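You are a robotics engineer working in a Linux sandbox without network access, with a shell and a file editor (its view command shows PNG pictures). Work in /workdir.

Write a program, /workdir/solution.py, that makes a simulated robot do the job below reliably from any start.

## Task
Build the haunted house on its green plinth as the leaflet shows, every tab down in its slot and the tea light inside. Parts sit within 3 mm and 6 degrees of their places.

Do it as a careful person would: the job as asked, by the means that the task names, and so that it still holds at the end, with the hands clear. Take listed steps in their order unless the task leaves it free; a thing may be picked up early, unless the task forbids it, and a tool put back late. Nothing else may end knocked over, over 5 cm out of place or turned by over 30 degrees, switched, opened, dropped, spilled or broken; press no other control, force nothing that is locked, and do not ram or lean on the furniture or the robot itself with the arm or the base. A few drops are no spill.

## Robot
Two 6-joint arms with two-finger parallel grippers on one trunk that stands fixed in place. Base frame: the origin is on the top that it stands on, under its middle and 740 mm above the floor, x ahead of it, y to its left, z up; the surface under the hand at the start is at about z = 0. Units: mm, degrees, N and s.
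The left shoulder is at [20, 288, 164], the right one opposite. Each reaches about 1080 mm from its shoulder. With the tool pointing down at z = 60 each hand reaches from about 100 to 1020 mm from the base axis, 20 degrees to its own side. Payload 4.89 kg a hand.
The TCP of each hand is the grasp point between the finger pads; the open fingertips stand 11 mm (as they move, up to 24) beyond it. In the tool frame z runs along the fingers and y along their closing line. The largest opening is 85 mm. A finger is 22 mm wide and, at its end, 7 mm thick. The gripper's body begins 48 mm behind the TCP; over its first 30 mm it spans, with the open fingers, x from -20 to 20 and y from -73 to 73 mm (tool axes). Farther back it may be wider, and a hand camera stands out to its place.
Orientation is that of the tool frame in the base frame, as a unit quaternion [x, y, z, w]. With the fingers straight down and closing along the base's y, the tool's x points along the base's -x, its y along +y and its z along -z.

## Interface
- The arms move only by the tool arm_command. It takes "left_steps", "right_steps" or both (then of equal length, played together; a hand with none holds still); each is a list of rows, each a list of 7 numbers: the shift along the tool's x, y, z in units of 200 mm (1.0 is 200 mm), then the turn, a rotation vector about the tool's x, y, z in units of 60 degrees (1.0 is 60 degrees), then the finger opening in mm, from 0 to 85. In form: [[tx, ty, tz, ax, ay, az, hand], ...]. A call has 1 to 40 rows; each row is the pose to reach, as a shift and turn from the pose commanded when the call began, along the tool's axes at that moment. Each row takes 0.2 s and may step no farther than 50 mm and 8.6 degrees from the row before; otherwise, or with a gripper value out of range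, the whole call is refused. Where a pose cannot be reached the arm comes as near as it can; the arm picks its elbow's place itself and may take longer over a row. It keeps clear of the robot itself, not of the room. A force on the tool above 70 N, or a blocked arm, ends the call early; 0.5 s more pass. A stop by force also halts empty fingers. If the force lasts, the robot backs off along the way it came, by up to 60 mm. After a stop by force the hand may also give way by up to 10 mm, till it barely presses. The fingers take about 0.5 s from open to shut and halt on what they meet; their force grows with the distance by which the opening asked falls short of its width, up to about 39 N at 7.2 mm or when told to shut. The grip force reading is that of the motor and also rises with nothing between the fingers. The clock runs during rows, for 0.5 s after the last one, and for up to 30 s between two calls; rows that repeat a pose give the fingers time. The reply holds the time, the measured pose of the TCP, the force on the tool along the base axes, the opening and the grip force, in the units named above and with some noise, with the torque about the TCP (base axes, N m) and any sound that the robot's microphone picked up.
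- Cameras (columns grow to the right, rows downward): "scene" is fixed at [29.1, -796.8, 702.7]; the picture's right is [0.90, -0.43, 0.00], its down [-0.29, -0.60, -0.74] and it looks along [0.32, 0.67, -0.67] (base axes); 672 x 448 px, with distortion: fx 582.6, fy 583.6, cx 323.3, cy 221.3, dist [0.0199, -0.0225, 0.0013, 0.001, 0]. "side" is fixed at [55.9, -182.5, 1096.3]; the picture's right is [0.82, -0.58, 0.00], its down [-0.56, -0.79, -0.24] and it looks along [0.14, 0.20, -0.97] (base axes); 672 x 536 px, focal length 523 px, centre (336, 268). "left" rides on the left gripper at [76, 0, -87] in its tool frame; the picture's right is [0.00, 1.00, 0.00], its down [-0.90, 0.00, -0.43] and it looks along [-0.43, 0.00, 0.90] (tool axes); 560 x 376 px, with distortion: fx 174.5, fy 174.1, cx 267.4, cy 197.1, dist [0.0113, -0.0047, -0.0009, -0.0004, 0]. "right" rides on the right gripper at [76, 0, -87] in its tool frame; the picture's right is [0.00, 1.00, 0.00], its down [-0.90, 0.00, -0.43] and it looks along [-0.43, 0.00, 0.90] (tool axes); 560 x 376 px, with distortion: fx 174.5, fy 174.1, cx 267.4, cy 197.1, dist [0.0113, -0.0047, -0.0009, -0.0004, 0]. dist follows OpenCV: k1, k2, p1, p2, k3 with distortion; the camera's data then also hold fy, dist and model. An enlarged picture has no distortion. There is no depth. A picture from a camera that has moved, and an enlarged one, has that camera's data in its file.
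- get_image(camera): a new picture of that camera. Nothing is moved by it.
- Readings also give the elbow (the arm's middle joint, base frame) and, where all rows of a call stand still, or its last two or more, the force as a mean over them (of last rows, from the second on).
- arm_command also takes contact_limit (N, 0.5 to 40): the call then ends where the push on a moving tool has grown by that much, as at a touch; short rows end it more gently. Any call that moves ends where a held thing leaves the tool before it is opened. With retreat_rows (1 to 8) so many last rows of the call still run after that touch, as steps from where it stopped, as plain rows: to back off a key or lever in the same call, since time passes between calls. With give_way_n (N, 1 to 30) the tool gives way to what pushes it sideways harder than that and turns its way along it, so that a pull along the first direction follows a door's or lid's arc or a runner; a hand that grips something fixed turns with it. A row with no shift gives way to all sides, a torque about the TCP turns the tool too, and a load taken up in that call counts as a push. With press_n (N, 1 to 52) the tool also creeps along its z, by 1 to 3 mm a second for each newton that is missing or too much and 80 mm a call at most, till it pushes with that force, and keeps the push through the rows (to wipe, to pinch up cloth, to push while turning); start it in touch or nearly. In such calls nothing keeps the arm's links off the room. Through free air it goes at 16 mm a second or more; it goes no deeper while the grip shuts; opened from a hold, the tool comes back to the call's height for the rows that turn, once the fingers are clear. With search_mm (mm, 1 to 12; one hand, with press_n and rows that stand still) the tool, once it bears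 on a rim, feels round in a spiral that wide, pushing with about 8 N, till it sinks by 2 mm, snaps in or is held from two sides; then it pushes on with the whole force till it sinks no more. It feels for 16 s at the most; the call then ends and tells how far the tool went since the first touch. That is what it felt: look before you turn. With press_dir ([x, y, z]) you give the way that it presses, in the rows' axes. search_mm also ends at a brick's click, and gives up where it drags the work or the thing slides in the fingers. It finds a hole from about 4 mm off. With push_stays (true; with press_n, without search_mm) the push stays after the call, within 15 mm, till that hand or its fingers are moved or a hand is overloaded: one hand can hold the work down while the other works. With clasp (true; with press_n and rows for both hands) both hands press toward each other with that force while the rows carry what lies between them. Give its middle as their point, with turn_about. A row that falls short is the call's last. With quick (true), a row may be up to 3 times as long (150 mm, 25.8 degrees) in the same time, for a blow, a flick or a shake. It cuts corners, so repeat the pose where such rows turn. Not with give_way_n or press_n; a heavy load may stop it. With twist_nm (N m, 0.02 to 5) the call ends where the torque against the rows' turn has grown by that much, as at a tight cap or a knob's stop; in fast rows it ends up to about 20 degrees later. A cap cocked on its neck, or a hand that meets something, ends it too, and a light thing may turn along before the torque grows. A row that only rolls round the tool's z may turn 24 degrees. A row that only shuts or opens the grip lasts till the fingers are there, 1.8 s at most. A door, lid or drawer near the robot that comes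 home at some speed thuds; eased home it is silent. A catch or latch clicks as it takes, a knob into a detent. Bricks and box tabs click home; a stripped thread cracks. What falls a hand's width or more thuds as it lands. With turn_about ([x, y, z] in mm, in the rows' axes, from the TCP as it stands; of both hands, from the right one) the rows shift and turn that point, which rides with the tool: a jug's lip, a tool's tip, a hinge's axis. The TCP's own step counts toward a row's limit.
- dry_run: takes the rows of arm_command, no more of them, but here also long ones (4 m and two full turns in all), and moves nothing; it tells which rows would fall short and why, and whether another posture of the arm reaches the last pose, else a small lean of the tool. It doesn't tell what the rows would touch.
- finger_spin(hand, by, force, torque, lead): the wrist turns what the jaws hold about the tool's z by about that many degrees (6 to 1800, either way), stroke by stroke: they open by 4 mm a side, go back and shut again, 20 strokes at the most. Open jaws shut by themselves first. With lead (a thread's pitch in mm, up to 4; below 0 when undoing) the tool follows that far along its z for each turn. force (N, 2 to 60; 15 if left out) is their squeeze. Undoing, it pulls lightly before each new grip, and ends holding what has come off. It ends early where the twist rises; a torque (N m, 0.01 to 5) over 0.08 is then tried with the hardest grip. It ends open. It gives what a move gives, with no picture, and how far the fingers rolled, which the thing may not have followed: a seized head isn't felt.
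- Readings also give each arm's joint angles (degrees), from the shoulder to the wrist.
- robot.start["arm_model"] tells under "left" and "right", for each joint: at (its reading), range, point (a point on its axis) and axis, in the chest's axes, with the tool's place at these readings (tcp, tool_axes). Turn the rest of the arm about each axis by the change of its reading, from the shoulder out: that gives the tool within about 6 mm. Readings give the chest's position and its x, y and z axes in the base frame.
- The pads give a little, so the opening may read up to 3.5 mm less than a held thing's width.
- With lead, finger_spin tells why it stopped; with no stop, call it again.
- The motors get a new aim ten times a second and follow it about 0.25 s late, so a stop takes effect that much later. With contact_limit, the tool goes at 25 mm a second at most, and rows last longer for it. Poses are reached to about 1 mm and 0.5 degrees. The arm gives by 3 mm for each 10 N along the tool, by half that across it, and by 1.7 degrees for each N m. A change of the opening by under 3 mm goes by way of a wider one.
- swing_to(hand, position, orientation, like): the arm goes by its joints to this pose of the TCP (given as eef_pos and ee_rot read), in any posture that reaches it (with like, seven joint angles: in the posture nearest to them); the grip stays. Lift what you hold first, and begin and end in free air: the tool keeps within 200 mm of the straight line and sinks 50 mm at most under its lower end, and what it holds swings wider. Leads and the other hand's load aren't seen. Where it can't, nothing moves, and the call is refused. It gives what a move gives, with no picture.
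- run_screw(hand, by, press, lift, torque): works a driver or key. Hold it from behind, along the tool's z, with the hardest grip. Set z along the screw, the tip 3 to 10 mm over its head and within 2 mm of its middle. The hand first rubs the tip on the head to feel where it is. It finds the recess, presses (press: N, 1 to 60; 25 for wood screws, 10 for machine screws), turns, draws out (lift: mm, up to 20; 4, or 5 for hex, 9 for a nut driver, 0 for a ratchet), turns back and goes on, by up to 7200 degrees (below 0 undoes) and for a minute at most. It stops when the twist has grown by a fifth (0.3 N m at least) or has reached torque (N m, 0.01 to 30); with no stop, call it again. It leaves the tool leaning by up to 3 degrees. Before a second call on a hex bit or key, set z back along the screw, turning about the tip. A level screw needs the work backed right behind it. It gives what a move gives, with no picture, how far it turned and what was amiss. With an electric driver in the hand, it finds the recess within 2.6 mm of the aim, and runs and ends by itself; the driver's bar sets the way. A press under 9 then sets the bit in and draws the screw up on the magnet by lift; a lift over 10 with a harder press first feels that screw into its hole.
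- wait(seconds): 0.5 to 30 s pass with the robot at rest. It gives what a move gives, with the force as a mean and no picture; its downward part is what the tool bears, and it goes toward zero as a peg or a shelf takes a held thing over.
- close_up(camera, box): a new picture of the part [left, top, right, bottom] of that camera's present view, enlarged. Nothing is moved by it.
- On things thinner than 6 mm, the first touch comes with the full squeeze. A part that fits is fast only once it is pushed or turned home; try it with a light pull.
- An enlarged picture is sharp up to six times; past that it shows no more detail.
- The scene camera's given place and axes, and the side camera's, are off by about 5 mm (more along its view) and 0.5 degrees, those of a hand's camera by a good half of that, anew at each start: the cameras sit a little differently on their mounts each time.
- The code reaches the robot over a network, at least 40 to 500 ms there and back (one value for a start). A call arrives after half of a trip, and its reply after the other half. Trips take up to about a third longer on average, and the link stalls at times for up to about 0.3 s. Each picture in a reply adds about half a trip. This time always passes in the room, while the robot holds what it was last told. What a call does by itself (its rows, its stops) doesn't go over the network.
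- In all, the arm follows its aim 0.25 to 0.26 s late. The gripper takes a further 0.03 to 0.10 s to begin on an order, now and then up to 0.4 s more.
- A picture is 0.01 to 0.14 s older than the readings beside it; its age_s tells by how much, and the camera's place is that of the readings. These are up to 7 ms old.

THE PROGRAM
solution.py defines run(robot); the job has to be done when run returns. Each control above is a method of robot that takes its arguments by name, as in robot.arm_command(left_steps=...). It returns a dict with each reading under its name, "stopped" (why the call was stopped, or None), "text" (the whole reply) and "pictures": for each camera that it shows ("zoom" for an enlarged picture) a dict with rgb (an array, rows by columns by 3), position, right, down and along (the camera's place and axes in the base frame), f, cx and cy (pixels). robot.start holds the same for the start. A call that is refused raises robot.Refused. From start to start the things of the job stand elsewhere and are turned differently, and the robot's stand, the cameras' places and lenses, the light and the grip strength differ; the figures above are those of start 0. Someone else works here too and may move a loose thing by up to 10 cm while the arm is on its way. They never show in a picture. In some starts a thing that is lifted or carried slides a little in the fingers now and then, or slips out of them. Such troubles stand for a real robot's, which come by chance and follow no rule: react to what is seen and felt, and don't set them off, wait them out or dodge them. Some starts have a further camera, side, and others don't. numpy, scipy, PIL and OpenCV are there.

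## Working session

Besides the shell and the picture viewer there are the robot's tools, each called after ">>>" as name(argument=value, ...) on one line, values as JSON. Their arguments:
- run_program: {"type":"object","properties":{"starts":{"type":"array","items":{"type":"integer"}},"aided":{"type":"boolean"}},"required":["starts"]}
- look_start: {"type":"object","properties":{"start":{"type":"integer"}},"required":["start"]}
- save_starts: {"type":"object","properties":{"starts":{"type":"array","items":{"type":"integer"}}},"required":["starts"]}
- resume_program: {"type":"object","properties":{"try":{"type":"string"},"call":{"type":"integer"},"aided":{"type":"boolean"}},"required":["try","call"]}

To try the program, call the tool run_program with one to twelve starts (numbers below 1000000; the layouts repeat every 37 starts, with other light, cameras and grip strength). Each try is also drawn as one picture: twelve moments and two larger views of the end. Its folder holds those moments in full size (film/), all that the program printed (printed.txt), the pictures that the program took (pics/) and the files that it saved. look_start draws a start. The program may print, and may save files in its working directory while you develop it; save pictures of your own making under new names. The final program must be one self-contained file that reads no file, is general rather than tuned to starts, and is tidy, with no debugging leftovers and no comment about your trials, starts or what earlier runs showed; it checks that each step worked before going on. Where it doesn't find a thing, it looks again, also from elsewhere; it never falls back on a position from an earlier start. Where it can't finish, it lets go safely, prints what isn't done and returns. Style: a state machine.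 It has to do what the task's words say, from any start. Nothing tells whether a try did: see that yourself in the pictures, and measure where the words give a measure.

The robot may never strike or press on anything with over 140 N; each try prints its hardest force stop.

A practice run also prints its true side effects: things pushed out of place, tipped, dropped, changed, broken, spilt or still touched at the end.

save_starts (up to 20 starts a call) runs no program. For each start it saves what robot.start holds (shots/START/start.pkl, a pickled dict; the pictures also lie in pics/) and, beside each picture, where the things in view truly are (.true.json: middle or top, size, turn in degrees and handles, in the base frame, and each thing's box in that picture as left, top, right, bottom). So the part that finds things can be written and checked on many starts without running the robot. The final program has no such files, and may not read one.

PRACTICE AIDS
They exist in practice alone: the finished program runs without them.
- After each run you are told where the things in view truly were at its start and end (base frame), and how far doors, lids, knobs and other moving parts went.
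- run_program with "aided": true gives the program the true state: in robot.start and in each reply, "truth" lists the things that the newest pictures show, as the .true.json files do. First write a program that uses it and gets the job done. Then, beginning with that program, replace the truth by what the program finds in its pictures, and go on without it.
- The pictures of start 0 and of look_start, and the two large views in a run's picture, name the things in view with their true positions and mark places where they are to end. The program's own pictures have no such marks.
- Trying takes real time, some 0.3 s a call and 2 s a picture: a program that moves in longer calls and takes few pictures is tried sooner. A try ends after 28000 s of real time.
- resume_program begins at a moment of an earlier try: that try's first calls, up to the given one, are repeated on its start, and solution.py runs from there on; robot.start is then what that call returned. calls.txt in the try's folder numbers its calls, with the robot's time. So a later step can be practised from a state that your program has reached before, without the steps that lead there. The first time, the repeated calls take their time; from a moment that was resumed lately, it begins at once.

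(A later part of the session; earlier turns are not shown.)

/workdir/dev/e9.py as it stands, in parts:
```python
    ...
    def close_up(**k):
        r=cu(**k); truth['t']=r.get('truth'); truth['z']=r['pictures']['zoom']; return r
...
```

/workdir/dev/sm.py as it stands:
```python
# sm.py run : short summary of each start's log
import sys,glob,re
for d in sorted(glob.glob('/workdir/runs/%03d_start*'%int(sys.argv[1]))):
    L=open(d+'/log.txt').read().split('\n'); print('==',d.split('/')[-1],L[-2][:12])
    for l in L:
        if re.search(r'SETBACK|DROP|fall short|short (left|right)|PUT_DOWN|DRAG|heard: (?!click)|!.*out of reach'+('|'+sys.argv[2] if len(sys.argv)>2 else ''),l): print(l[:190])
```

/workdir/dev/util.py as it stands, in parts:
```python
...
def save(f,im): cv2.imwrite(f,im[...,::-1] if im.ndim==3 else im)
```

>>> run_program(starts=[34,16,19,8])

```text
start 34: the program ran to its end; ended at 1072 s after 415 calls; force stops 0; side effects: none; picture: runs/021_start34/film.png
truly, at the start (base frame, mm): house plinth middle [344.0, 19.0, 15.0], turned 177.0 degrees; back gable middle [300.0, 398.0, 67.0], turned -90.0 degrees; side wall middle [226.0, 397.0, 44.0], turned -90.0 degrees; door gable middle [301.0, 278.0, 67.0], turned -90.0 degrees; bare tree middle [310.0, -315.0, 54.0], turned -90.0 degrees; ghost figure middle [310.0, -398.0, 41.0], turned -90.0 degrees; gravestone middle [236.0, -400.0, 32.0], turned -90.0 degrees; picket fence middle [236.0, -318.0, 27.0], turned -90.0 degrees; side wall middle [227.0, 277.0, 44.0], turned -90.0 degrees; battery tea light middle [180.0, 383.0, 18.0], turned -111.0 degrees; house roof middle [171.0, -198.0, 48.0], turned -77.0 degrees; haunted house leaflet middle [605.0, 38.0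, 133.0], turned -85.0 degrees; purple t-shirt middle [482.0, -405.0, 36.0], its own corners (two of the hem, then the upper outer ends) [[482.0, -325.0, 2.0], [493.0, -398.0, 2.0], [390.0, -452.0, 1.0], [565.0, -350.0, 1.0]], the middle of its top edge [469.0, -487.0, 5.0], 19% lying open; orange t-shirt middle [478.0, 425.0, 36.0], its own corners (two of the hem, then the upper outer ends) [[478.0, 345.0, 2.0], [467.0, 418.0, 2.0], [570.0, 472.0, 1.0], [395.0, 370.0, 1.0]], the middle of its top edge [491.0, 507.0, 5.0], 20% lying open; figure holder middle [273.0, -280.0, 8.0], turned -90.0 degrees; wall holder middle [264.0, 298.0, 8.0], turned -90.0 degrees
truly, at the end (base frame, mm): house plinth middle [344.0, 19.0, 15.0], turned 177.0 degrees; back gable middle [362.0, -43.0, 75.0], turned 176.0 degrees; side wall middle [322.0, -3.0, 52.0], turned 87.0 degrees; door gable middle [366.0, 31.0, 75.0], turned -4.0 degrees; bare tree middle [268.0, -21.0, 62.0], turned -3.0 degrees; ghost figure middle [277.0, 36.0, 49.0], turned -3.0 degrees; gravestone middle [313.0, 81.0, 40.0], turned -3.0 degrees; picket fence middle [405.0, 76.0, 35.0], turned 177.0 degrees; side wall middle [407.0, -9.0, 52.0], turned -94.0 degrees; battery tea light middle [364.0, -6.0, 42.0], turned 123.0 degrees; house roof middle [364.0, -5.0, 123.0], turned -3.0 degrees; purple t-shirt middle [482.0, -405.0, 36.0], its own corners (two of the hem, then the upper outer ends) [[482.0, -325.0, 2.0], [493.0, -398.0, 2.0], [390.0, -452.0, 1.0], [565.0, -350.0, 1.0]], the middle of its top edge [469.0, -487.0, 5.0], 19% lying open; orange t-shirt middle [478.0, 425.0, 36.0], its own corners (two of the hem, then the upper outer ends) [[478.0, 345.0, 2.0], [467.0, 418.0, 2.0], [570.0,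 472.0, 1.0], [395.0, 370.0, 1.0]], the middle of its top edge [491.0, 507.0, 5.0], 20% lying open; figure holder middle [273.0, -280.0, 8.0], turned -90.0 degrees; wall holder middle [264.0, 298.0, 8.0], turned -90.0 degrees; haunted house leaflet middle [605.0, 38.0, 133.0], turned -85.0 degrees
The haunted house is built.
setbacks: ['pick tea light: it slipped out of the fingers']

start 16: the program ran to its end; ended at 999 s after 394 calls; force stops 0; side effects: none; picture: runs/021_start16/film.png
truly, at the start (base frame, mm): house plinth middle [398.0, 5.0, 15.0], turned -2.0 degrees; back gable middle [304.0, 395.0, 67.0], turned -90.0 degrees; door gable middle [306.0, 275.0, 67.0], turned -90.0 degrees; bare tree middle [310.0, -315.0, 54.0], turned -90.0 degrees; ghost figure middle [310.0, -398.0, 41.0], turned -90.0 degrees; gravestone middle [236.0, -400.0, 32.0], turned -90.0 degrees; picket fence middle [236.0, -318.0, 27.0], turned -90.0 degrees; side wall middle [232.0, 274.0, 44.0], turned -90.0 degrees; battery tea light middle [161.0, 364.0, 18.0], turned 146.0 degrees; house roof middle [201.0, 80.0, 40.0], turned -169.0 degrees; purple t-shirt middle [482.0, -405.0, 36.0], its own corners (two of the hem, then the upper outer ends) [[482.0, -325.0, 2.0], [493.0, -398.0, 2.0], [390.0, -452.0, 1.0], [565.0, -350.0, 1.0]], the middle of its top edge [469.0, -487.0, 5.0], 19% lying open; haunted house leaflet middle [620.0, -7.0, 133.0], turned -90.0 degrees; orange t-shirt middle [478.0, 425.0, 36.0], its own corners (two of the hem, then the upper outer ends) [[478.0, 345.0, 2.0], [467.0, 418.0, 2.0], [570.0, 472.0, 1.0], [395.0, 370.0, 1.0]], the middle of its top edge [491.0, 507.0, 5.0], 20% lying open; figure holder middle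 [273.0, -280.0, 8.0], turned -90.0 degrees
truly, at the end (base frame, mm): house plinth middle [398.0, 5.0, 15.0], turned -2.0 degrees; back gable middle [377.0, 67.0, 75.0], turned 178.0 degrees; side wall middle [419.0, 29.0, 52.0], turned -91.0 degrees; door gable middle [375.0, -8.0, 75.0], turned -2.0 degrees; bare tree middle [472.0, 48.0, 62.0], turned -1.0 degrees; ghost figure middle [466.0, -9.0, 49.0], turned 178.0 degrees; gravestone middle [431.0, -56.0, 40.0], turned 179.0 degrees; picket fence middle [338.0, -53.0, 35.0], turned -2.0 degrees; side wall middle [334.0, 31.0, 52.0], turned -91.0 degrees; house roof middle [376.0, 30.0, 123.0], turned 178.0 degrees; purple t-shirt middle [482.0, -405.0, 36.0], its own corners (two of the hem, then the upper outer ends) [[482.0, -325.0, 2.0], [493.0, -398.0, 2.0], [390.0, -452.0, 1.0], [565.0, -350.0, 1.0]], the middle of its top edge [469.0, -487.0, 5.0], 19% lying open; orange t-shirt middle [478.0, 425.0, 36.0], its own corners (two of the hem, then the upper outer ends) [[478.0, 345.0, 2.0], [467.0, 418.0, 2.0], [570.0, 472.0, 1.0], [395.0, 370.0, 1.0]], the middle of its top edge [491.0, 507.0, 5.0], 20% lying open; figure holder middle [273.0, -280.0, 8.0], turned -90.0 degrees; wall holder middle [268.0, 295.0, 8.0], turned -89.0 degrees
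The haunted house is built.
setbacks: []

start 19: the program ran to its end; ended at 1360 s after 506 calls; force stops 0; side effects: none; picture: runs/021_start19/film.png
truly, at the start (base frame, mm): house plinth middle [207.0, 16.0, 15.0], turned 84.0 degrees; back gable middle [260.0, 400.0, 67.0], turned -90.0 degrees; side wall middle [186.0, 400.0, 44.0], turned -90.0 degrees; door gable middle [260.0, 280.0, 67.0], turned -90.0 degrees; bare tree middle [260.0, -315.0, 54.0], turned -90.0 degrees; ghost figure middle [260.0, -398.0, 41.0], turned -90.0 degrees; gravestone middle [186.0, -400.0, 32.0], turned -90.0 degrees; picket fence middle [186.0, -318.0, 27.0], turned -90.0 degrees; side wall middle [186.0, 280.0, 44.0], turned -90.0 degrees; battery tea light middle [265.0, 492.0, 18.0], turned 40.0 degrees; house roof middle [126.0, -186.0, 51.0], turned 74.0 degrees; haunted house leaflet middle [540.0, 45.0, 133.0], turned -81.0 degrees; purple t-shirt middle [432.0, -405.0, 36.0], its own corners (two of the hem, then the upper outer ends) [[433.0, -325.0, 2.0], [443.0, -397.0, 2.0], [340.0, -452.0, 1.0], [515.0, -350.0, 1.0]], the middle of its top edge [419.0, -487.0, 5.0], 19% lying open; figure holder middle [223.0, -280.0, 8.0], turned -90.0 degrees; orange t-shirt middle [428.0, 425.0, 36.0], its own corners (two of the hem, then the upper outer ends) [[427.0, 346.0, 2.0], [417.0, 418.0, 2.0], [520.0, 472.0, 1.0], [345.0, 370.0, 1.0]], the middle of its top edge [441.0, 507.0, 5.0], 20% lying open
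truly, at the end (base frame, mm): house plinth middle [207.0, 16.0, 15.0], turned 84.0 degrees; back gable middle [143.0, 0.0, 75.0], turned 84.0 degrees; side wall middle [185.0, 38.0, 52.0], turned -7.0 degrees; door gable middle [218.0, -8.0, 75.0], turned -96.0 degrees; bare tree middle [170.0, 93.0, 62.0], turned 84.0 degrees; ghost figure middle [226.0, 82.0, 49.0], turned -96.0 degrees; gravestone middle [270.0, 44.0, 40.0], turned -96.0 degrees; picket fence middle [260.0, -48.0, 35.0], turned 84.0 degrees; side wall middle [176.0, -46.0, 52.0], turned -7.0 degrees; battery tea light middle [180.0, -4.0, 42.0], turned -31.0 degrees; house roof middle [180.0, -4.0, 123.0], turned 84.0 degrees; purple t-shirt middle [432.0, -405.0, 36.0], its own corners (two of the hem, then the upper outer ends) [[433.0, -325.0, 2.0], [443.0, -397.0, 2.0], [340.0, -452.0, 1.0], [515.0, -350.0, 1.0]], the middle of its top edge [419.0, -487.0, 5.0], 19% lying open; orange t-shirt middle [428.0, 425.0, 36.0], its own corners (two of the hem, then the upper outer ends) [[427.0, 346.0, 2.0], [417.0, 418.0, 2.0], [520.0, 472.0, 1.0], [345.0, 370.0, 1.0]], the middle of its top edge [441.0, 507.0, 5.0], 20% lying open; wall holder middle [225.0, 295.0, 8.0], turned -88.0 degrees; figure holder middle [223.0, -280.0, 8.0], turned -90.0 degrees; haunted house leaflet middle [540.0, 45.0, 133.0], turned -81.0 degrees
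The haunted house is built.
setbacks: ['pick tea light: the fingers did not get hold of it', 'pick tea light: the fingers did not get hold of it']

start 8: the program ran to its end; ended at 1085 s after 483 calls; force stops 0; side effects: none; picture: runs/021_start8/film.png
truly, at the start (base frame, mm): house plinth middle [230.0, 46.0, 15.0], turned 178.0 degrees; back gable middle [310.0, 400.0, 67.0], turned -90.0 degrees; side wall middle [236.0, 400.0, 44.0], turned -90.0 degrees; door gable middle [310.0, 280.0, 67.0], turned -90.0 degrees; bare tree middle [310.0, -315.0, 54.0], turned -90.0 degrees; ghost figure middle [310.0, -398.0, 41.0], turned -90.0 degrees; gravestone middle [236.0, -400.0, 32.0], turned -90.0 degrees; picket fence middle [236.0, -318.0, 27.0], turned -90.0 degrees; side wall middle [236.0, 280.0, 44.0], turned -90.0 degrees; battery tea light middle [359.0, 215.0, 18.0], turned -80.0 degrees; house roof middle [141.0, -277.0, 48.0], turned -143.0 degrees; purple t-shirt middle [482.0, -405.0, 36.0], its own corners (two of the hem, then the upper outer ends) [[483.0, -325.0, 2.0], [493.0, -397.0, 2.0], [390.0, -452.0, 1.0], [565.0, -350.0, 1.0]], the middle of its top edge [469.0, -487.0, 5.0], 19% lying open; haunted house leaflet middle [615.0, 65.0, 133.0], turned -90.0 degrees; figure holder middle [273.0, -280.0, 8.0], turned -90.0 degrees; orange t-shirt middle [478.0, 425.0, 36.0], its own corners (two of the hem, then the upper outer ends) [[477.0, 346.0, 2.0], [467.0, 418.0, 2.0], [570.0, 472.0, 1.0], [395.0, 370.0, 1.0]], the middle of its top edge [491.0, 507.0, 5.0], 20% lying open; wall holder middle [273.0, 300.0, 8.0], turned -90.0 degrees
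truly, at the end (base frame, mm): house plinth middle [230.0, 46.0, 15.0], turned 178.0 degrees; back gable middle [251.0, -17.0, 75.0], turned 178.0 degrees; side wall middle [209.0, 22.0, 52.0], turned -92.0 degrees; door gable middle [253.0, 58.0, 75.0], turned -2.0 degrees; bare tree middle [156.0, 3.0, 62.0], turned -1.0 degrees; ghost figure middle [163.0, 60.0, 49.0], turned -2.0 degrees; gravestone middle [197.0, 106.0, 40.0], turned -2.0 degrees; picket fence middle [290.0, 104.0, 35.0], turned -2.0 degrees; side wall middle [294.0, 20.0, 52.0], turned -91.0 degrees; battery tea light middle [253.0, 21.0, 42.0], turned -154.0 degrees; house roof middle [252.0, 21.0, 123.0], turned -2.0 degrees; purple t-shirt middle [482.0, -405.0, 36.0], its own corners (two of the hem, then the upper outer ends) [[483.0, -325.0, 2.0], [493.0, -397.0, 2.0], [390.0, -452.0, 1.0], [565.0, -350.0, 1.0]], the middle of its top edge [469.0, -487.0, 5.0], 19% lying open; orange t-shirt middle [478.0, 425.0, 36.0], its own corners (two of the hem, then the upper outer ends) [[477.0, 346.0, 2.0], [467.0, 418.0, 2.0], [570.0, 472.0, 1.0], [395.0, 370.0, 1.0]], the middle of its top edge [491.0, 507.0, 5.0], 20% lying open; wall holder middle [273.0, 300.0, 8.0], turned -90.0 degrees; figure holder middle [273.0, -280.0, 8.0], turned -90.0 degrees; haunted house leaflet middle [615.0, 65.0, 133.0], turned -90.0 degrees
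The haunted house is built.
setbacks: ['pick tea light: it is no longer where it was', 'lower fence: the plinth is no longer where it was', 'seat gravestone: it does not go down into its seat']
```

```bash
cd /workdir; ls runs/021_start34 runs/021_start34/film; python3 dev/sm.py 21 'find .*moved [0-9][0-9]'; head -c 600 runs/021_start34/printed.txt
```

```text
runs/021_start34:
calls.txt
film
film.png
fits.pkl
log.txt
pics
pics.pkl
printed.txt
solution.py
states.pkl

runs/021_start34/film:
00_0s.png
01_28s.png
02_85s.png
03_112s.png
04_194s.png
05_248s.png
06_378s.png
07_468s.png
08_586s.png
09_728s.png
10_905s.png
11_1072s.png
== 021_start16   981 c391 S
== 021_start19  1360 c506  
  137 c44     find tea light 0-5 sup 0.80/0.48 n291 at [265.  490.2  17.6] yaw -80.2 tilt 2.1 moved 216.3 8.1s
  192 c52       short left [ 10.76 -12.6  -11.93   0.09  -2.55   4.62] [281.  493.2  91.3] [-0.3  0.1  0. ]
  200 c54       short left [ 41.64 -25.06 -35.82  -0.14  -1.94  13.84] [286.3 472.4 122. ] [-0.5 -0.8 -0.8]
  210 c56       short left [-25.54  11.41 -22.9   -0.24   1.06 -11.03] [283.6 472.8 121.9] [ 0.5  0.8 -0.1]
  229 c63       short left [-1.15 -0.1  -1.56  0.13  0.28 -0.16] [269.3 493.5  48.6] [0.5 0.8 0.3]
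  233 c65   SETBACK the fingers did not get hold of it
  251 c70       short left [-19.19 -33.61   1.55  -0.74   0.26 -12.16] [319.4 551.7 235.2] [ 0.6  1.1 -0.7]
  255 c71       short left [  5.02 -32.58   0.8   -1.29  -0.53 -29.58] [321.3 553.1 235.1] [-0.3 -0.2 -1.3]
  256 c72       short left [ -22.61 -100.15   -8.36  -21.39    4.5   -48.06] [323.7 553.7 235.7] [0.  0.5 1.2]
  259 c73       short left [   9.07 -134.46   -4.11  -23.83   -3.64  -84.17] [327.7 551.3 234.1] [0.2 1.1 0.7]
  261 c74       short left [-50.35 -87.86  -3.16 -18.69   9.29 -25.43] [328.  551.4 234.2] [ 0.3 -1.2  0.6]
  262 c75       short left [  -5.73 -112.93   -7.51  -22.64    1.07  -64.62] [327.7 550.9 234.5] [-1.3 -0.3 -0.6]
  264 c76       short left [  2.73  27.3    1.24  -0.56   0.36 -51.94] [314.8 551.5 234.8] [ 0.   0.1 -0.2]
  266 c77       short left [ 34.53 -50.61   0.13  -1.55  -0.66 -32.48] [330.  540.8 235.5] [-0.4  0.   0.1]
  385 c112       short left [  0.52  -0.23 -14.89  -0.2   -0.21   0.08] [273.3 497.7  49.5] [0.1 0.3 0.6]
  389 c114   SETBACK the fingers did not get hold of it
  409 c121       short left [-36.32  -5.88  11.93   4.32   3.    19.08] [349.8 572.7 224.3] [ 0.3 -0.1 -0.4]
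  410 c122       short left [-44.72 -53.23  -1.83 -10.3   12.67  -1.37] [352.  581.2 221.2] [ 0.5  0.6 -0.5]
  411 c123       short left [ 2.58  3.35 10.35  4.26 -0.01 -0.54] [351.9 579.9 224.2] [ 0.2  0.3 -0.1]
  412 c124       short left [ 28.63  55.43  10.59   3.79  -1.88 -47.38] [348.5 577.7 224.1] [0.8 0.1 0. ]
  416 c125       short left [ 1.62 -0.75  0.93  0.19 -0.11 -0.78] [371.  548.3 233.8] [-0.6 -0.1 -0.7]
  417 c126       short left [ 83.73 -62.67   0.55  -1.73  -2.67 -60.28] [370.7 547.8 233.9] [-0.1 -0.1  0. ]
== 021_start34  1058 c413 S
  200 c59   SETBACK it slipped out of the fingers
== 021_start8  1070 c481 S
  113 c43     find tea light 0-5 sup 0.89/0.66 n496 at [358.9 214.9  16.2] yaw -164.8 tilt 2.4 moved 10.0 1.3s
  158 c51   SETBACK it is no longer where it was
  204 c75     find tea light 19-27 sup 0.87/0.61 n846 at [395.3 263.5  15.6] yaw 161.6 tilt 0.4 moved 60.5 9.2s
  797 c369   SETBACK the plinth is no longer where it was
  911 c409       short right [ 5.86 -2.63  4.17  0.18 -0.22 -0.26] [ 311.7 -313.2  141.9] [-0.4 -0.5  0.3]
  968 c435   SETBACK it does not go down into its seat
The haunted house is built.
setbacks: ['pick tea light: it slipped out of the fingers']
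```

View /workdir/runs/021_start8/film.png

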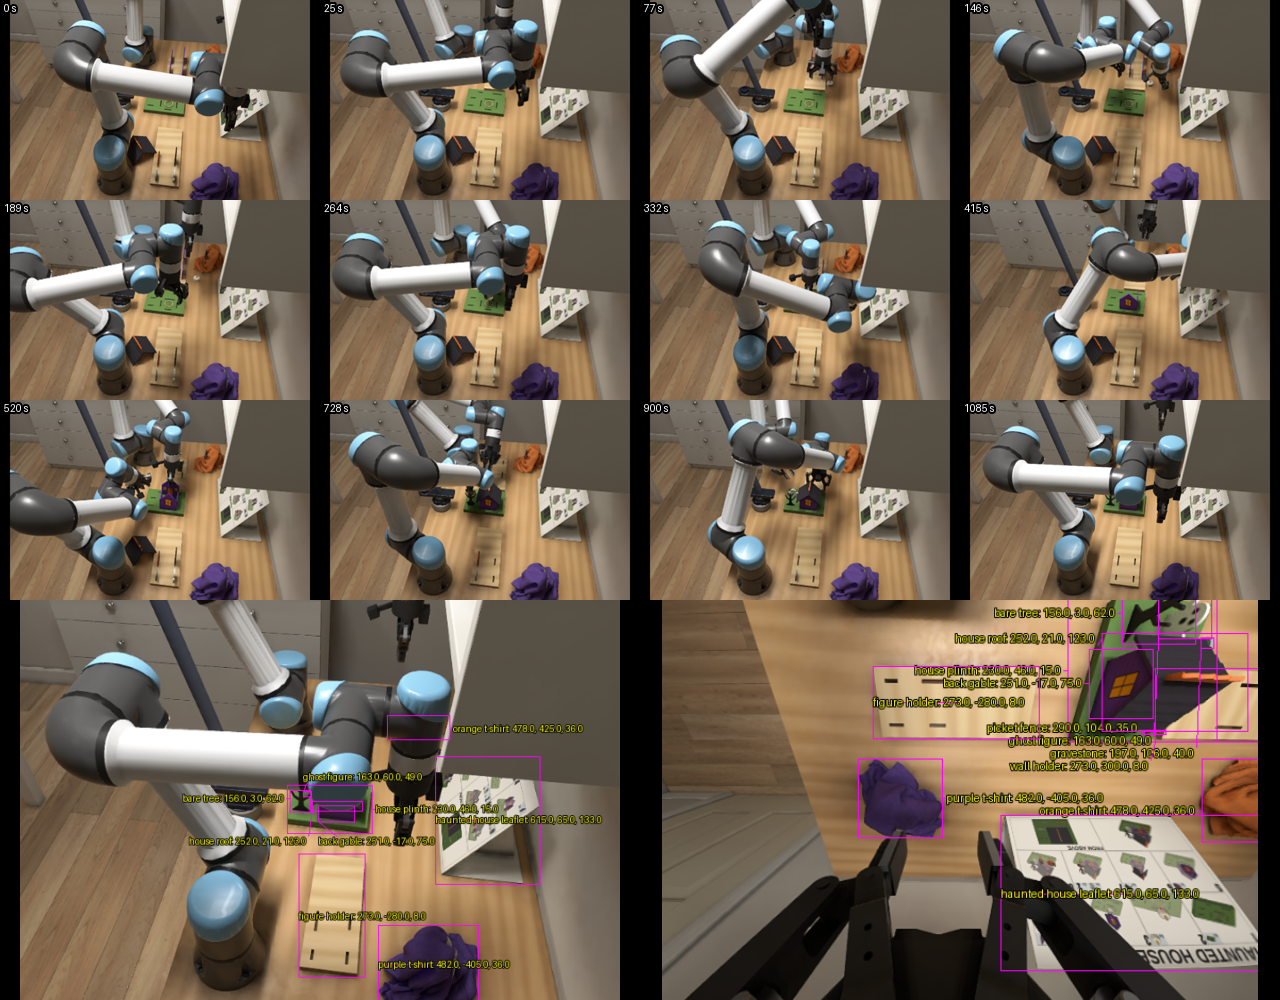

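```bash
cd /workdir; awk '$1>=130 && $1<=470' runs/021_start19/log.txt | grep -v ' fit \| find ' | cut -c1-260 | head -70
```

```text
  137 c44   mounts [array([ 2.37,  2.78,  3.57, -0.28,  0.21, -0.06]), array([-0.33,  1.68,  1.39, -0.24,  0.06, -0.09])] plinth [206.17  15.77  24.37] leaflet [445.  29.   2.   0.  -0.   9.] cloths [array([ 428., -404.]), array([436., 428.])]
  137 c44 NEXT_STEP 
  137 c44 LOCATE TEA LIGHT
  182 c50 PICK TEA LIGHT
  182 c50   picking left direct cost 4.6 w37 o55 d20 tcp [-6.5  0.  32.7] along [ 0.26  0.   -0.97] at [268. 497.  33.] lean 14 2.1s
  192 c52       ! arm_command {} stopped in row 8 (left hand): the arm was blocked (upper arm on something outside); the commanded pose is now the measured one the left upper arm leant on something, up to 64 N|hardest press of base, trunk or arm so far: 59 N|s
  192 c52       short left [ 10.76 -12.6  -11.93   0.09  -2.55   4.62] [281.  493.2  91.3] [-0.3  0.1  0. ]
  195 c53       ! arm_command {} None the left upper arm leant on something, up to 46 N|hardest press of base, trunk or arm so far: 59 N|stops so far: 1
  195 c53 PICK TEA LIGHT
  195 c53   picking left direct cost 4.6 w37 o55 d20 tcp [-6.5  0.  32.7] along [ 0.26  0.   -0.97] at [266. 498.  33.] lean 13 1.3s
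  200 c54       ! arm_command {} stopped in row 13 (left hand): the arm was blocked (upper arm on something outside); the commanded pose is now the measured one the left upper arm leant on something, up to 43 N|hardest press of base, trunk or arm so far: 59 N|
  200 c54       short left [ 41.64 -25.06 -35.82  -0.14  -1.94  13.84] [286.3 472.4 122. ] [-0.5 -0.8 -0.8]
  203 c55       ! arm_command {} None the left upper arm leant on something, up to 24 N|hardest press of base, trunk or arm so far: 59 N|stops so far: 2
  203 c55 PICK TEA LIGHT
  203 c55   picking left direct cost 4.5 w7 o25 d10 tcp [ 5.4  0.  44.8] along [-0.26  0.   -0.97] at [266. 497.  45.] lean 13 1.8s
  210 c56       ! arm_command {} stopped in row 17 (left hand): the arm was blocked (upper arm on something outside); the commanded pose is now the measured one the left upper arm leant on something, up to 36 N|hardest press of base, trunk or arm so far: 59 N|
  210 c56       short left [-25.54  11.41 -22.9   -0.24   1.06 -11.03] [283.6 472.8 121.9] [ 0.5  0.8 -0.1]
  214 c57       ! arm_command {} None the left upper arm leant on something, up to 26 N|hardest press of base, trunk or arm so far: 59 N|stops so far: 3
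  214 c57 PICK TEA LIGHT
  214 c57   picking left direct cost 4.5 w7 o25 d10 tcp [ 5.4  0.  44.8] along [-0.26  0.   -0.97] at [270. 493.  45.] lean 14 1.8s
  220 c58       ! arm_command {} None hardest press of base, trunk or arm so far: 59 N|stops so far: 3
  224 c59       ! arm_command {} None the left upper arm leant on something, up to 38 N|hardest press of base, trunk or arm so far: 59 N|stops so far: 3
  227 c62       ! arm_command {} None the left upper arm leant on something, up to 36 N|hardest press of base, trunk or arm so far: 59 N|stops so far: 3
  229 c63       ! arm_command {'contact_limit': 5} stopped in row 5 (left hand): the arm was blocked (upper arm on something outside); the commanded pose is now the measured one the left upper arm leant on something, up to 71 N|hardest press of base, trunk or 
  229 c63       short left [-1.15 -0.1  -1.56  0.13  0.28 -0.16] [269.3 493.5  48.6] [0.5 0.8 0.3]
  231 c64       ! arm_command {} None the left upper arm leant on something, up to 68 N|hardest press of base, trunk or arm so far: 71 N|stops so far: 4
  233 c65       ! arm_command {} None the left upper arm leant on something, up to 69 N|hardest press of base, trunk or arm so far: 71 N|stops so far: 4
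  233 c65   SETBACK the fingers did not get hold of it
  233 c65 RECOVER TEA LIGHT
  236 c66       ! arm_command {'contact_limit': 15} None the left upper arm leant on something, up to 27 N|hardest press of base, trunk or arm so far: 71 N|stops so far: 4
  242 c67       ! arm_command {} None hardest press of base, trunk or arm so far: 71 N|stops so far: 4
  246 c68       ! arm_command {} None hardest press of base, trunk or arm so far: 71 N|stops so far: 4
  251 c70       ! arm_command {} stopped in row 10 (left hand): the arm was blocked (upper arm on something outside); the commanded pose is now the measured one the left upper arm leant on something, up to 68 N|hardest press of base, trunk or arm so far: 71 N|
  251 c70       short left [-19.19 -33.61   1.55  -0.74   0.26 -12.16] [319.4 551.7 235.2] [ 0.6  1.1 -0.7]
  255 c71       ! arm_command {} stopped in row 3 (left hand): the arm was blocked (upper arm on something outside); the commanded pose is now the measured one the left upper arm leant on something, up to 84 N|hardest press of base, trunk or arm so far: 83 N|s
  255 c71       short left [  5.02 -32.58   0.8   -1.29  -0.53 -29.58] [321.3 553.1 235.1] [-0.3 -0.2 -1.3]
  256 c72       ! arm_command {} stopped in row 2 (left hand): the arm was blocked (upper arm on something outside); the commanded pose is now the measured one the left upper arm leant on something, up to 88 N|hardest press of base, trunk or arm so far: 86 N|s
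  256 c72       short left [ -22.61 -100.15   -8.36  -21.39    4.5   -48.06] [323.7 553.7 235.7] [0.  0.5 1.2]
  259 c73       ! arm_command {} stopped in row 2 (left hand): the arm was blocked (upper arm on something outside); the commanded pose is now the measured one the left upper arm leant on something, up to 79 N|hardest press of base, trunk or arm so far: 86 N|s
  259 c73       short left [   9.07 -134.46   -4.11  -23.83   -3.64  -84.17] [327.7 551.3 234.1] [0.2 1.1 0.7]
  261 c74       ! arm_command {} stopped in row 2 (left hand): the arm was blocked (upper arm on something outside); the commanded pose is now the measured one the left upper arm leant on something, up to 88 N|hardest press of base, trunk or arm so far: 86 N|s
  261 c74       short left [-50.35 -87.86  -3.16 -18.69   9.29 -25.43] [328.  551.4 234.2] [ 0.3 -1.2  0.6]
  262 c75       ! arm_command {} stopped in row 2 (left hand): the arm was blocked (upper arm on something outside); the commanded pose is now the measured one the left upper arm leant on something, up to 74 N|hardest press of base, trunk or arm so far: 86 N|s
  262 c75       short left [  -5.73 -112.93   -7.51  -22.64    1.07  -64.62] [327.7 550.9 234.5] [-1.3 -0.3 -0.6]
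  264 c76       ! arm_command {} stopped in row 6 (left hand): the arm was blocked (upper arm on something outside); the commanded pose is now the measured one the left upper arm leant on something, up to 67 N|hardest press of base, trunk or arm so far: 86 N|s
  264 c76       short left [  2.73  27.3    1.24  -0.56   0.36 -51.94] [314.8 551.5 234.8] [ 0.   0.1 -0.2]
  266 c77       ! arm_command {} stopped in row 3 (left hand): the arm was blocked (upper arm on something outside); the commanded pose is now the measured one the left upper arm leant on something, up to 57 N|hardest press of base, trunk or arm so far: 86 N|s
  266 c77       short left [ 34.53 -50.61   0.13  -1.55  -0.66 -32.48] [330.  540.8 235.5] [-0.4  0.   0.1]
  269 c78       ! arm_command {} None the left upper arm leant on something, up to 40 N|hardest press of base, trunk or arm so far: 86 N|stops so far: 12
  274 c79       ! arm_command {} None hardest press of base, trunk or arm so far: 86 N|stops so far: 12
  277 c81       ! arm_command {} None hardest press of base, trunk or arm so far: 86 N|stops so far: 12
  281 c82       ! arm_command {} None hardest press of base, trunk or arm so far: 86 N|stops so far: 12
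  285 c83       ! arm_command {} None hardest press of base, trunk or arm so far: 86 N|stops so far: 12
  291 c85       ! arm_command {} None hardest press of base, trunk or arm so far: 86 N|stops so far: 12
  293 c86       ! arm_command {} None hardest press of base, trunk or arm so far: 86 N|stops so far: 12
  298 c88       ! arm_command {} None hardest press of base, trunk or arm so far: 86 N|stops so far: 12
  302 c89       ! arm_command {} None hardest press of base, trunk or arm so far: 86 N|stops so far: 12
  306 c91       ! arm_command {} None hardest press of base, trunk or arm so far: 86 N|stops so far: 12
  312 c93       ! arm_command {} None hardest press of base, trunk or arm so far: 86 N|stops so far: 12
  314 c94       ! arm_command {} None hardest press of base, trunk or arm so far: 86 N|stops so far: 12
  318 c96       ! arm_command {} None hardest press of base, trunk or arm so far: 86 N|stops so far: 12
  322 c97       ! arm_command {} None hardest press of base, trunk or arm so far: 86 N|stops so far: 12
  325 c99       ! arm_command {} None hardest press of base, trunk or arm so far: 86 N|stops so far: 12
  329 c100       ! arm_command {} None hardest press of base, trunk or arm so far: 86 N|stops so far: 12
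  329 c101 LOCATE TEA LIGHT
  361 c102       ! arm_command {} None hardest press of base, trunk or arm so far: 86 N|stops so far: 12
  365 c103       ! arm_command {} None hardest press of base, trunk or arm so far: 86 N|stops so far: 12
  370 c105       ! arm_command {} None hardest press of base, trunk or arm so far: 86 N|stops so far: 12
  374 c106       ! arm_command {} None hardest press of base, trunk or arm so far: 86 N|stops so far: 12
  374 c107 PICK TEA LIGHT
```

```bash
cd /workdir; awk '$1>=765 && $1<=800 || $1>=900 && $1<=1040' runs/021_start8/log.txt | grep -v ' find ' | cut -c1-230 | head -90; echo; awk '$1>=165 && $1<=300' runs/021_start34/log.txt | grep -v ' find [^t]' | cut -c1-230 | head -30
```

```text
  779 c361     fit plinth [108] sup 0.98/0.93 n85 at [230.6  45.8  24.1] yaw 178.3 tilt 0.0 d [ 0.  -0.1  0.  -0.  -0.  -0. ]
  779 c361     fit plinth [109] sup 0.71/0.73 n159 at [230.   45.6  24.1] yaw 178.2 tilt 0.0 d [ 0.5  0.2 -0.  -0.  -0.  -0. ]
  779 c361     fit fence [108, 109] sup 0.99/0.77 n465 at [290.9 106.2 217.3] yaw -91.6 tilt 164.7 d [-1.3 -0.1  4.9 -0.1  0.2 -0. ]
  779 c361 CARRY FENCE
  785 c365     fit plinth [110] sup 0.98/0.92 n85 at [230.3  45.9  24. ] yaw 178.2 tilt 0.0 d [ 0.3 -0.1 -0.1  0.  -0.  -0. ]
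  785 c365     fit plinth [111] sup 0.64/0.72 n136 at [230.5  45.3  23.8] yaw 178.3 tilt 0.0 d [-0.3  0.6 -0.3  0.   0.   0. ]
  785 c365     fit fence [110, 111] sup 0.96/0.64 n428 at [289.6 106.2 227.7] yaw -91.8 tilt 164.9 d [-0.3  0.  -0.3 -0.1  0.6  0.1]
  785 c365 LOWER FENCE
  797 c369     fit plinth [112] sup 0.95/0.86 n41 at [230.7  45.6  24.2] yaw 178.3 tilt 0.0 d [-0.5  0.3  0.2 -0.   0.   0. ]
  797 c369     fit plinth [113] sup 0.55/0.63 n83 at [230.3  45.7  23.7] yaw 178.3 tilt 0.0 d [-0.   0.2 -0.3 -0.   0.   0. ]
  797 c369   SETBACK the plinth is no longer where it was
  797 c369 RECOVER FENCE
  900 c404      {'press_n': 9} off [ 0.6   0.42  0.55  0.39 -0.17 -0.18] F [-1.  -2.   8.1] open 60.2
  900 c404 RELEASE FENCE
  904 c406 CHECK FENCE
  904 c408     fit plinth [126] sup 0.96/0.92 n64 at [230.5  45.7  24. ] yaw 178.2 tilt 0.0 d [ 0.  -0.3  0.3 -0.   0.  -0.1]
  904 c408     fit plinth [127] sup 0.72/0.74 n82 at [230.7  45.5  23.8] yaw 178.2 tilt 0.0 d [-0.2  0.2 -0.3 -0.   0.   0.1]
  904 c408     fit fence [126, 127] sup 0.98/0.76 n340 at [290.2 103.8  24. ] yaw 178.1 tilt 0.4 d [ 0.2  0.  -0.1 -0.3 -0.1 -0.1]
  904 c408 NEXT_STEP FENCE
  904 c408 LOCATE GRAVESTONE
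  911 c409       short right [ 5.86 -2.63  4.17  0.18 -0.22 -0.26] [ 311.7 -313.2  141.9] [-0.4 -0.5  0.3]
  920 c413     fit gravestone [128, 129] sup 0.96/0.76 n227 at [ 235.5 -400.1   16. ] yaw -89.9 tilt 0.1 d [ 0.1  0.2 -0.2 -0.   0.1  0.2]
  920 c413 PICK GRAVESTONE
  920 c413   picking right direct cost 2.5 w34 o52 d35 tcp [-0.  -4.8 32.3] along [ 0.    0.26 -0.97] at [ 240. -400.   48.] lean 15 2.5s
  926 c416     fit gravestone [130] sup 0.96/0.85 n108 at [ 235.5 -400.2   15.7] yaw 89.7 tilt 0.3 d [-0.1  0.  -0.3 -0.3  0.1 -0.4]
  933 c420      shut right 34.0 F [ 0.3 -0.8 -0.5] [0.  0.2 0.2]
  936 c421 CARRY GRAVESTONE
  948 c426     fit plinth [131] sup 0.98/0.90 n104 at [230.3  45.9  23.7] yaw 178.1 tilt 0.0 d [ 0.2 -0.1 -0.3  0.  -0.  -0. ]
  948 c426     fit plinth [132] sup 0.79/0.79 n120 at [230.3  45.   24.1] yaw 178.3 tilt 0.0 d [ 0.   0.8  0.3  0.  -0.   0.2]
  948 c426     fit gravestone [131, 132] sup 0.86/0.64 n236 at [195.9 107.6 219.3] yaw -91.7 tilt 165.3 d [-0.  -0.2 -0.3  0.1 -0.  -0.2]
  948 c426 LOWER GRAVESTONE
  959 c430     fit plinth [133] sup 0.97/0.92 n47 at [230.3  45.5  23.9] yaw 178.2 tilt 0.0 d [-0.1  0.4  0.2 -0.  -0.   0.1]
  959 c430     fit plinth [134] sup 0.69/0.71 n74 at [230.2  45.4  23.8] yaw 178.3 tilt 0.0 d [ 0.1  0.5  0.   0.  -0.   0.2]
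  959 c430     fit gravestone [133, 134] sup 0.82/0.65 n236 at [196.  109.2  70.6] yaw -91.6 tilt 165.1 d [ 0.3  0.  -0.4 -0.   0.2 -0.3]
  959 c430 SEAT GRAVESTONE
  962 c431      {} off [ 1.23 -0.41 15.1   0.23  0.24  0.31] F [ 0.5  0.4 -0.1] open 34.0
  963 c432      {} off [ 1.25 -0.41 15.1   0.23  0.14 -0.19] F [ 0.1  1.1 -0.1] open 34.0
  964 c433      {} off [-0.07  0.35 16.1   0.23  0.14 -0.19] F [-0.8 -0.9  0.3] open 34.0
  966 c434      {'press_n': 4} off [-0.42 -0.03  8.28 -0.    0.21 -0.1 ] F [1.  3.1 1.2] open 34.0
  968 c435      {'press_n': 9} off [-0.06 -0.26  2.66 -0.17 -0.12 -0.06] F [0.2 1.  8. ] open 34.0
  968 c435   SETBACK it does not go down into its seat
  968 c435 RECOVER GRAVESTONE
 1009 c452 CARRY GRAVESTONE
 1029 c457     fit plinth [141] sup 0.97/0.91 n104 at [230.2  45.9  23.7] yaw 178.2 tilt 0.0 d [ 0.2 -0.3  0.1 -0.   0.  -0. ]
 1029 c457     fit plinth [142] sup 0.78/0.79 n121 at [230.3  45.2  23.8] yaw 178.3 tilt 0.0 d [-0.1  0.7  0.2  0.  -0.   0.1]
 1029 c457     fit gravestone [141, 142] sup 0.92/0.70 n237 at [197.6 108.8 214.6] yaw -92.6 tilt 166.1 d [-0.6 -0.   2.8 -0.1 -0.7  0.3]
 1029 c457 CARRY GRAVESTONE
 1033 c461     fit plinth [143] sup 0.99/0.96 n103 at [230.8  45.9  23.8] yaw 178.3 tilt 0.0 d [-0.6 -0.   0.1 -0.   0.   0.1]
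 1033 c461     fit plinth [144] sup 0.79/0.79 n123 at [230.4  45.   24. ] yaw 178.3 tilt 0.0 d [ 0.4  0.9  0.1  0.  -0.  -0.1]
 1033 c461     fit gravestone [143, 144] sup 0.89/0.71 n240 at [197.8 108.8 220.1] yaw -92.2 tilt 165.0 d [ 0.1 -0.  -0.2 -0.  -0.1  0.1]
 1033 c461 LOWER GRAVESTONE

  188 c51     fit tea light [18] sup 0.78/0.71 n53 at [180.5 382.7   1. ] yaw -18.6 tilt 0.2 d [ 0.3 -0.3  0.1  0.1 -0.1 -0.1]
  199 c58      shut right 6.9 F [ 0.7 -0.1  2.2] [-0.1  0.9 -0.4]
  200 c59       ! arm_command {} stopped in row 5 (right hand): the held thing left the tool; the commanded pose is now the measured one 
  200 c59   SETBACK it slipped out of the fingers
  200 c59 RECOVER TEA LIGHT
  259 c84     find tea light 19-27 sup 0.77/0.47 n716 at [175.5 385.4  16.4] yaw -76.3 tilt 0.1  15.4s
  259 c84 LOCATE TEA LIGHT
  298 c88     fit tea light [28, 29] sup 0.66/0.42 n242 at [175.5 385.9   0.3] yaw -76.5 tilt 0.4 d [-0.5  0.  -0.6 -0.2  0.3 -0.2]
  298 c88 PICK TEA LIGHT
  298 c88   picking right direct cost 10.2 w7 o25 d10 tcp [ 5.4  0.  44.8] along [-0.26  0.   -0.97] at [181. 384.  45.] lean 15 16.9s
```

View /workdir/runs/021_start19/film.png

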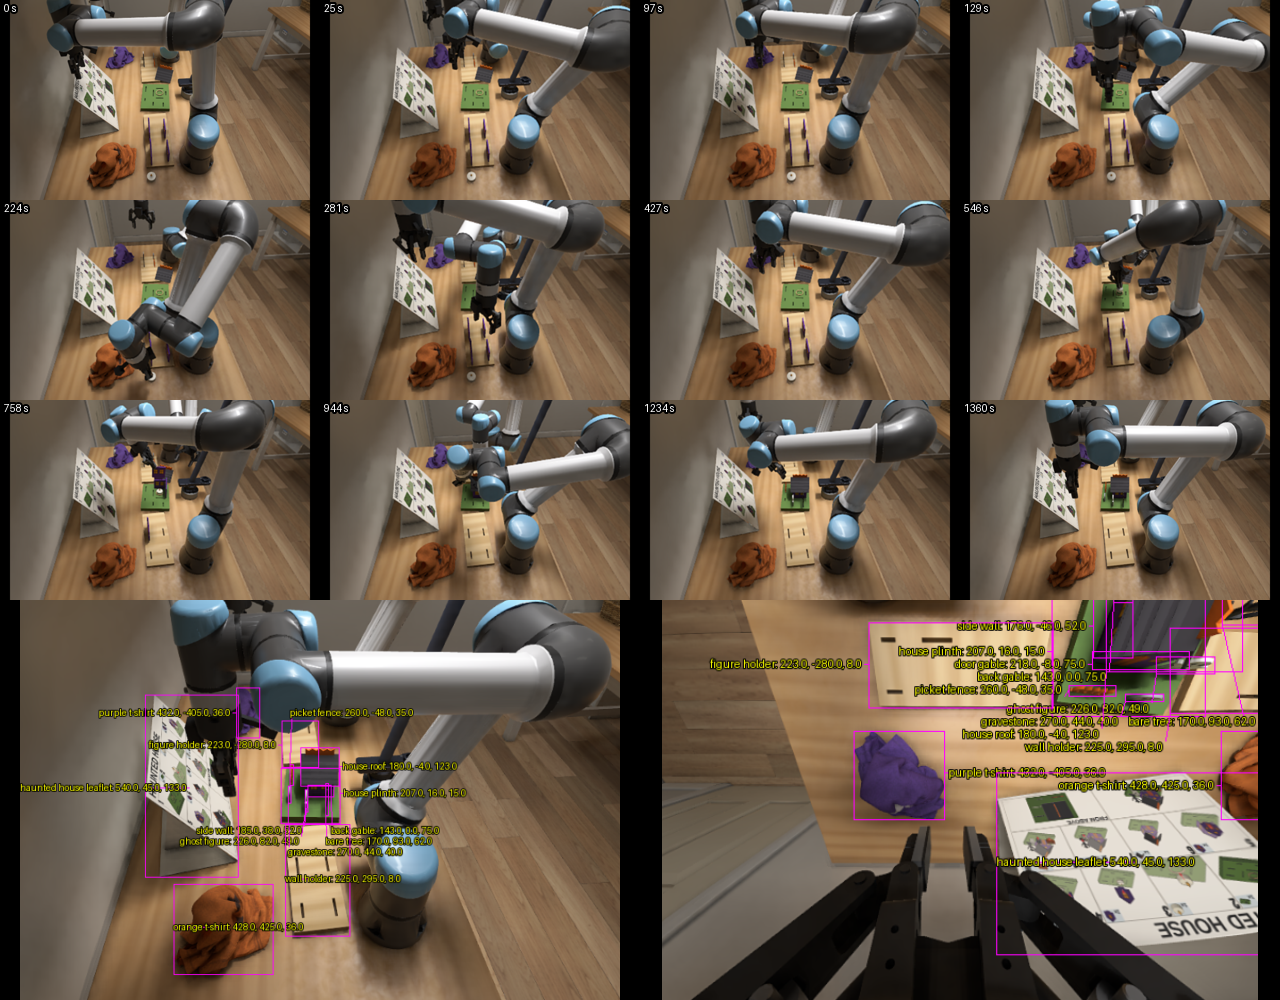

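```bash
cd /workdir; sed -n 50,80p runs/021_start19/calls.txt | cut -c1-260; grep -l 'leant' runs/*/log.txt; grep 'leant' runs/021_start19/log.txt | tail -12 | cut -c1-200
```

```text
50 182.6 s close_up
51 189.1 s arm_command
52 191.5 s arm_command
53 194.8 s arm_command
54 199.7 s arm_command
55 203.4 s arm_command
56 209.6 s arm_command
57 213.9 s arm_command
58 219.9 s arm_command
59 224.3 s arm_command
60 224.7 s dry_run
61 225.1 s close_up
62 226.9 s arm_command
63 229.4 s arm_command
64 230.9 s arm_command
65 232.6 s arm_command
66 236.4 s arm_command
67 242.2 s arm_command
68 245.7 s arm_command
69 246.1 s close_up
70 251.0 s arm_command
71 254.8 s arm_command
72 256.2 s arm_command
73 258.8 s arm_command
74 260.8 s arm_command
75 262.1 s arm_command
76 264.0 s arm_command
77 265.7 s arm_command
78 269.3 s arm_command
79 273.6 s arm_command
80 274.0 s close_up
runs/021_start19/log.txt
  379 c108       ! arm_command {} None the left upper arm leant on something, up to 20 N|hardest press of base, trunk or arm so far: 86 N|stops so far: 12
  382 c111       ! arm_command {} None the left upper arm leant on something, up to 16 N|hardest press of base, trunk or arm so far: 86 N|stops so far: 12
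  385 c112       ! arm_command {'contact_limit': 5} stopped in row 4 (left hand): the arm was blocked (upper arm on something outside); the commanded pose is now the measured one the left upper arm le
  387 c113       ! arm_command {} None the left upper arm leant on something, up to 71 N|hardest press of base, trunk or arm so far: 86 N|stops so far: 13
  389 c114       ! arm_command {} None the left upper arm leant on something, up to 71 N|hardest press of base, trunk or arm so far: 86 N|stops so far: 13
  409 c121       ! arm_command {} stopped in row 14 (left hand): the arm was blocked; the commanded pose is now the measured one the left upper arm leant on something, up to 25 N|hardest press of base
  410 c122       ! arm_command {} stopped in row 2 (left hand): the arm was blocked (upper arm on something outside); the commanded pose is now the measured one the left upper arm leant on something, 
  411 c123       ! arm_command {} stopped in row 2 (left hand): the arm was blocked (upper arm on something outside); the commanded pose is now the measured one the left upper arm leant on something, 
  412 c124       ! arm_command {} stopped in row 2 (left hand): the arm was blocked (upper arm on something outside); the commanded pose is now the measured one the left upper arm leant on something, 
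  416 c125       ! arm_command {} stopped in row 5 (left hand): the arm was blocked (upper arm on something outside); the commanded pose is now the measured one the left upper arm leant on something, 
  417 c126       ! arm_command {} stopped in row 2 (left hand): the arm was blocked (upper arm on something outside); the commanded pose is now the measured one the left upper arm leant on something, 
  419 c127       ! arm_command {} None the left upper arm leant on something, up to 20 N|hardest press of base, trunk or arm so far: 86 N|stops so far: 19
```

```bash
cd /workdir; cp solution.py /tmp/sol_hook.py; cat > solution.py <<'EOF'
import pickle, numpy as np
from PIL import Image
def run(robot):
    r=robot.wait(seconds=0.5)
    print(r['text'])
    out={'r':{k:v for k,v in r.items() if k!='pictures'}}
    for cam in ('scene','side','left','right'):
        try:
            p=robot.get_image(camera=cam)['pictures'][cam]
        except Exception as e:
            print(cam,e); continue
        out[cam]=p
    z=robot.close_up(camera='scene',box=[230,200,500,380])['pictures']['zoom']
    out['zoom']=z
    Image.fromarray(np.asarray(z['rgb'])).save('my_zoom.png')
    pickle.dump(out,open('out.pkl','wb'))
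EOF
```

```text
(no output)
```

>>> resume_program(try="021_start19", call=72)

```text
start 19: the program ran to its end; ended at 260 s after 6 calls; force stops 0; side effects: hs side is still touched; picture: runs/022_start19/film.png
truly, at the start (base frame, mm): house plinth middle [207.0, 16.0, 15.0], turned 84.0 degrees; back gable middle [260.0, 400.0, 67.0], turned -90.0 degrees; side wall middle [186.0, 400.0, 44.0], turned -90.0 degrees; door gable middle [260.0, 280.0, 67.0], turned -90.0 degrees; bare tree middle [260.0, -315.0, 54.0], turned -90.0 degrees; ghost figure middle [260.0, -398.0, 41.0], turned -90.0 degrees; gravestone middle [186.0, -400.0, 32.0], turned -90.0 degrees; picket fence middle [186.0, -318.0, 27.0], turned -90.0 degrees; side wall middle [186.0, 280.0, 44.0], turned -90.0 degrees; battery tea light middle [265.0, 492.0, 18.0], turned 40.0 degrees; house roof middle [126.0, -186.0, 51.0], turned 74.0 degrees; haunted house leaflet middle [540.0, 45.0, 133.0], turned -81.0 degrees; purple t-shirt middle [432.0, -405.0, 36.0], its own corners (two of the hem, then the upper outer ends) [[433.0, -325.0, 2.0], [443.0, -397.0, 2.0], [340.0, -452.0, 1.0], [515.0, -350.0, 1.0]], the middle of its top edge [419.0, -487.0, 5.0], 19% lying open; figure holder middle [223.0, -280.0, 8.0], turned -90.0 degrees; orange t-shirt middle [428.0, 425.0, 36.0], its own corners (two of the hem, then the upper outer ends) [[427.0, 346.0, 2.0], [417.0, 418.0, 2.0], [520.0, 472.0, 1.0], [345.0, 370.0, 1.0]], the middle of its top edge [441.0, 507.0, 5.0], 20% lying open
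truly, at the end (base frame, mm): house plinth middle [207.0, 16.0, 15.0], turned 84.0 degrees; back gable middle [260.0, 405.0, 67.0], turned -89.0 degrees; side wall middle [186.0, 403.0, 45.0], turned -88.0 degrees; door gable middle [262.0, 285.0, 67.0], turned -89.0 degrees; bare tree middle [260.0, -315.0, 54.0], turned -90.0 degrees; ghost figure middle [260.0, -398.0, 41.0], turned -90.0 degrees; gravestone middle [186.0, -400.0, 32.0], turned -90.0 degrees; picket fence middle [186.0, -318.0, 27.0], turned -90.0 degrees; side wall middle [188.0, 283.0, 44.0], turned -89.0 degrees; battery tea light middle [265.0, 492.0, 18.0], turned 40.0 degrees; house roof middle [126.0, -186.0, 51.0], turned 74.0 degrees; orange t-shirt middle [428.0, 425.0, 36.0], its own corners (two of the hem, then the upper outer ends) [[427.0, 346.0, 2.0], [417.0, 418.0, 2.0], [520.0, 472.0, 1.0], [345.0, 370.0, 1.0]], the middle of its top edge [441.0, 507.0, 5.0], 20% lying open; figure holder middle [223.0, -280.0, 8.0], turned -90.0 degrees; wall holder middle [225.0, 304.0, 8.0], turned -89.0 degrees; purple t-shirt middle [432.0, -405.0, 36.0], its own corners (two of the hem, then the upper outer ends) [[433.0, -325.0, 2.0], [443.0, -397.0, 2.0], [340.0, -452.0, 1.0], [515.0, -350.0, 1.0]], the middle of its top edge [419.0, -487.0, 5.0], 19% lying open
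time_s: 257.6
left_eef_pos: [323.4, 553.8, 235.6]
left_ee_rot: [0.183, 0.983, -0.02, 0.006]
left_ft_force: [0.7, -0.2, -0.6]
left_mean force: [-0.04, -0.07, 0.2]
left_moment: [0.01, 0.01, -0.01]
left_opening: 25.0
left_grasp_force: 0.0
left_joint angles: [-55.3, -31.4, 0.0, 128.2, 95.0, 88.5, -76.4]
left_elbow: [-61.5, 233.0, 526.1]
right_eef_pos: [260.3, -230.1, 331.4]
right_ee_rot: [-0.575, 0.818, 0.001, 0.001]
right_ft_force: [0.2, -0.1, 0.0]
right_mean force: [0.01, -0.01, -0.13]
right_moment: [-0.01, -0.01, 0.0]
right_opening: 85.2
right_grasp_force: 0.1
right_joint angles: [14.4, -35.3, 0.0, 116.1, 80.8, 89.9, -55.8]
right_elbow: [-181.9, -474.8, 511.4]
the left upper arm leant on something, up to 65 N
chest position: [0.1, -0.0, 164.0]
chest axes: [[1.0, 0.0, 0.0004], [0.0, 1.0, 0.0008], [-0.0004, -0.0008, 1.0]]
hardest press of base, trunk or arm so far: 86 N
stops so far: 7
```

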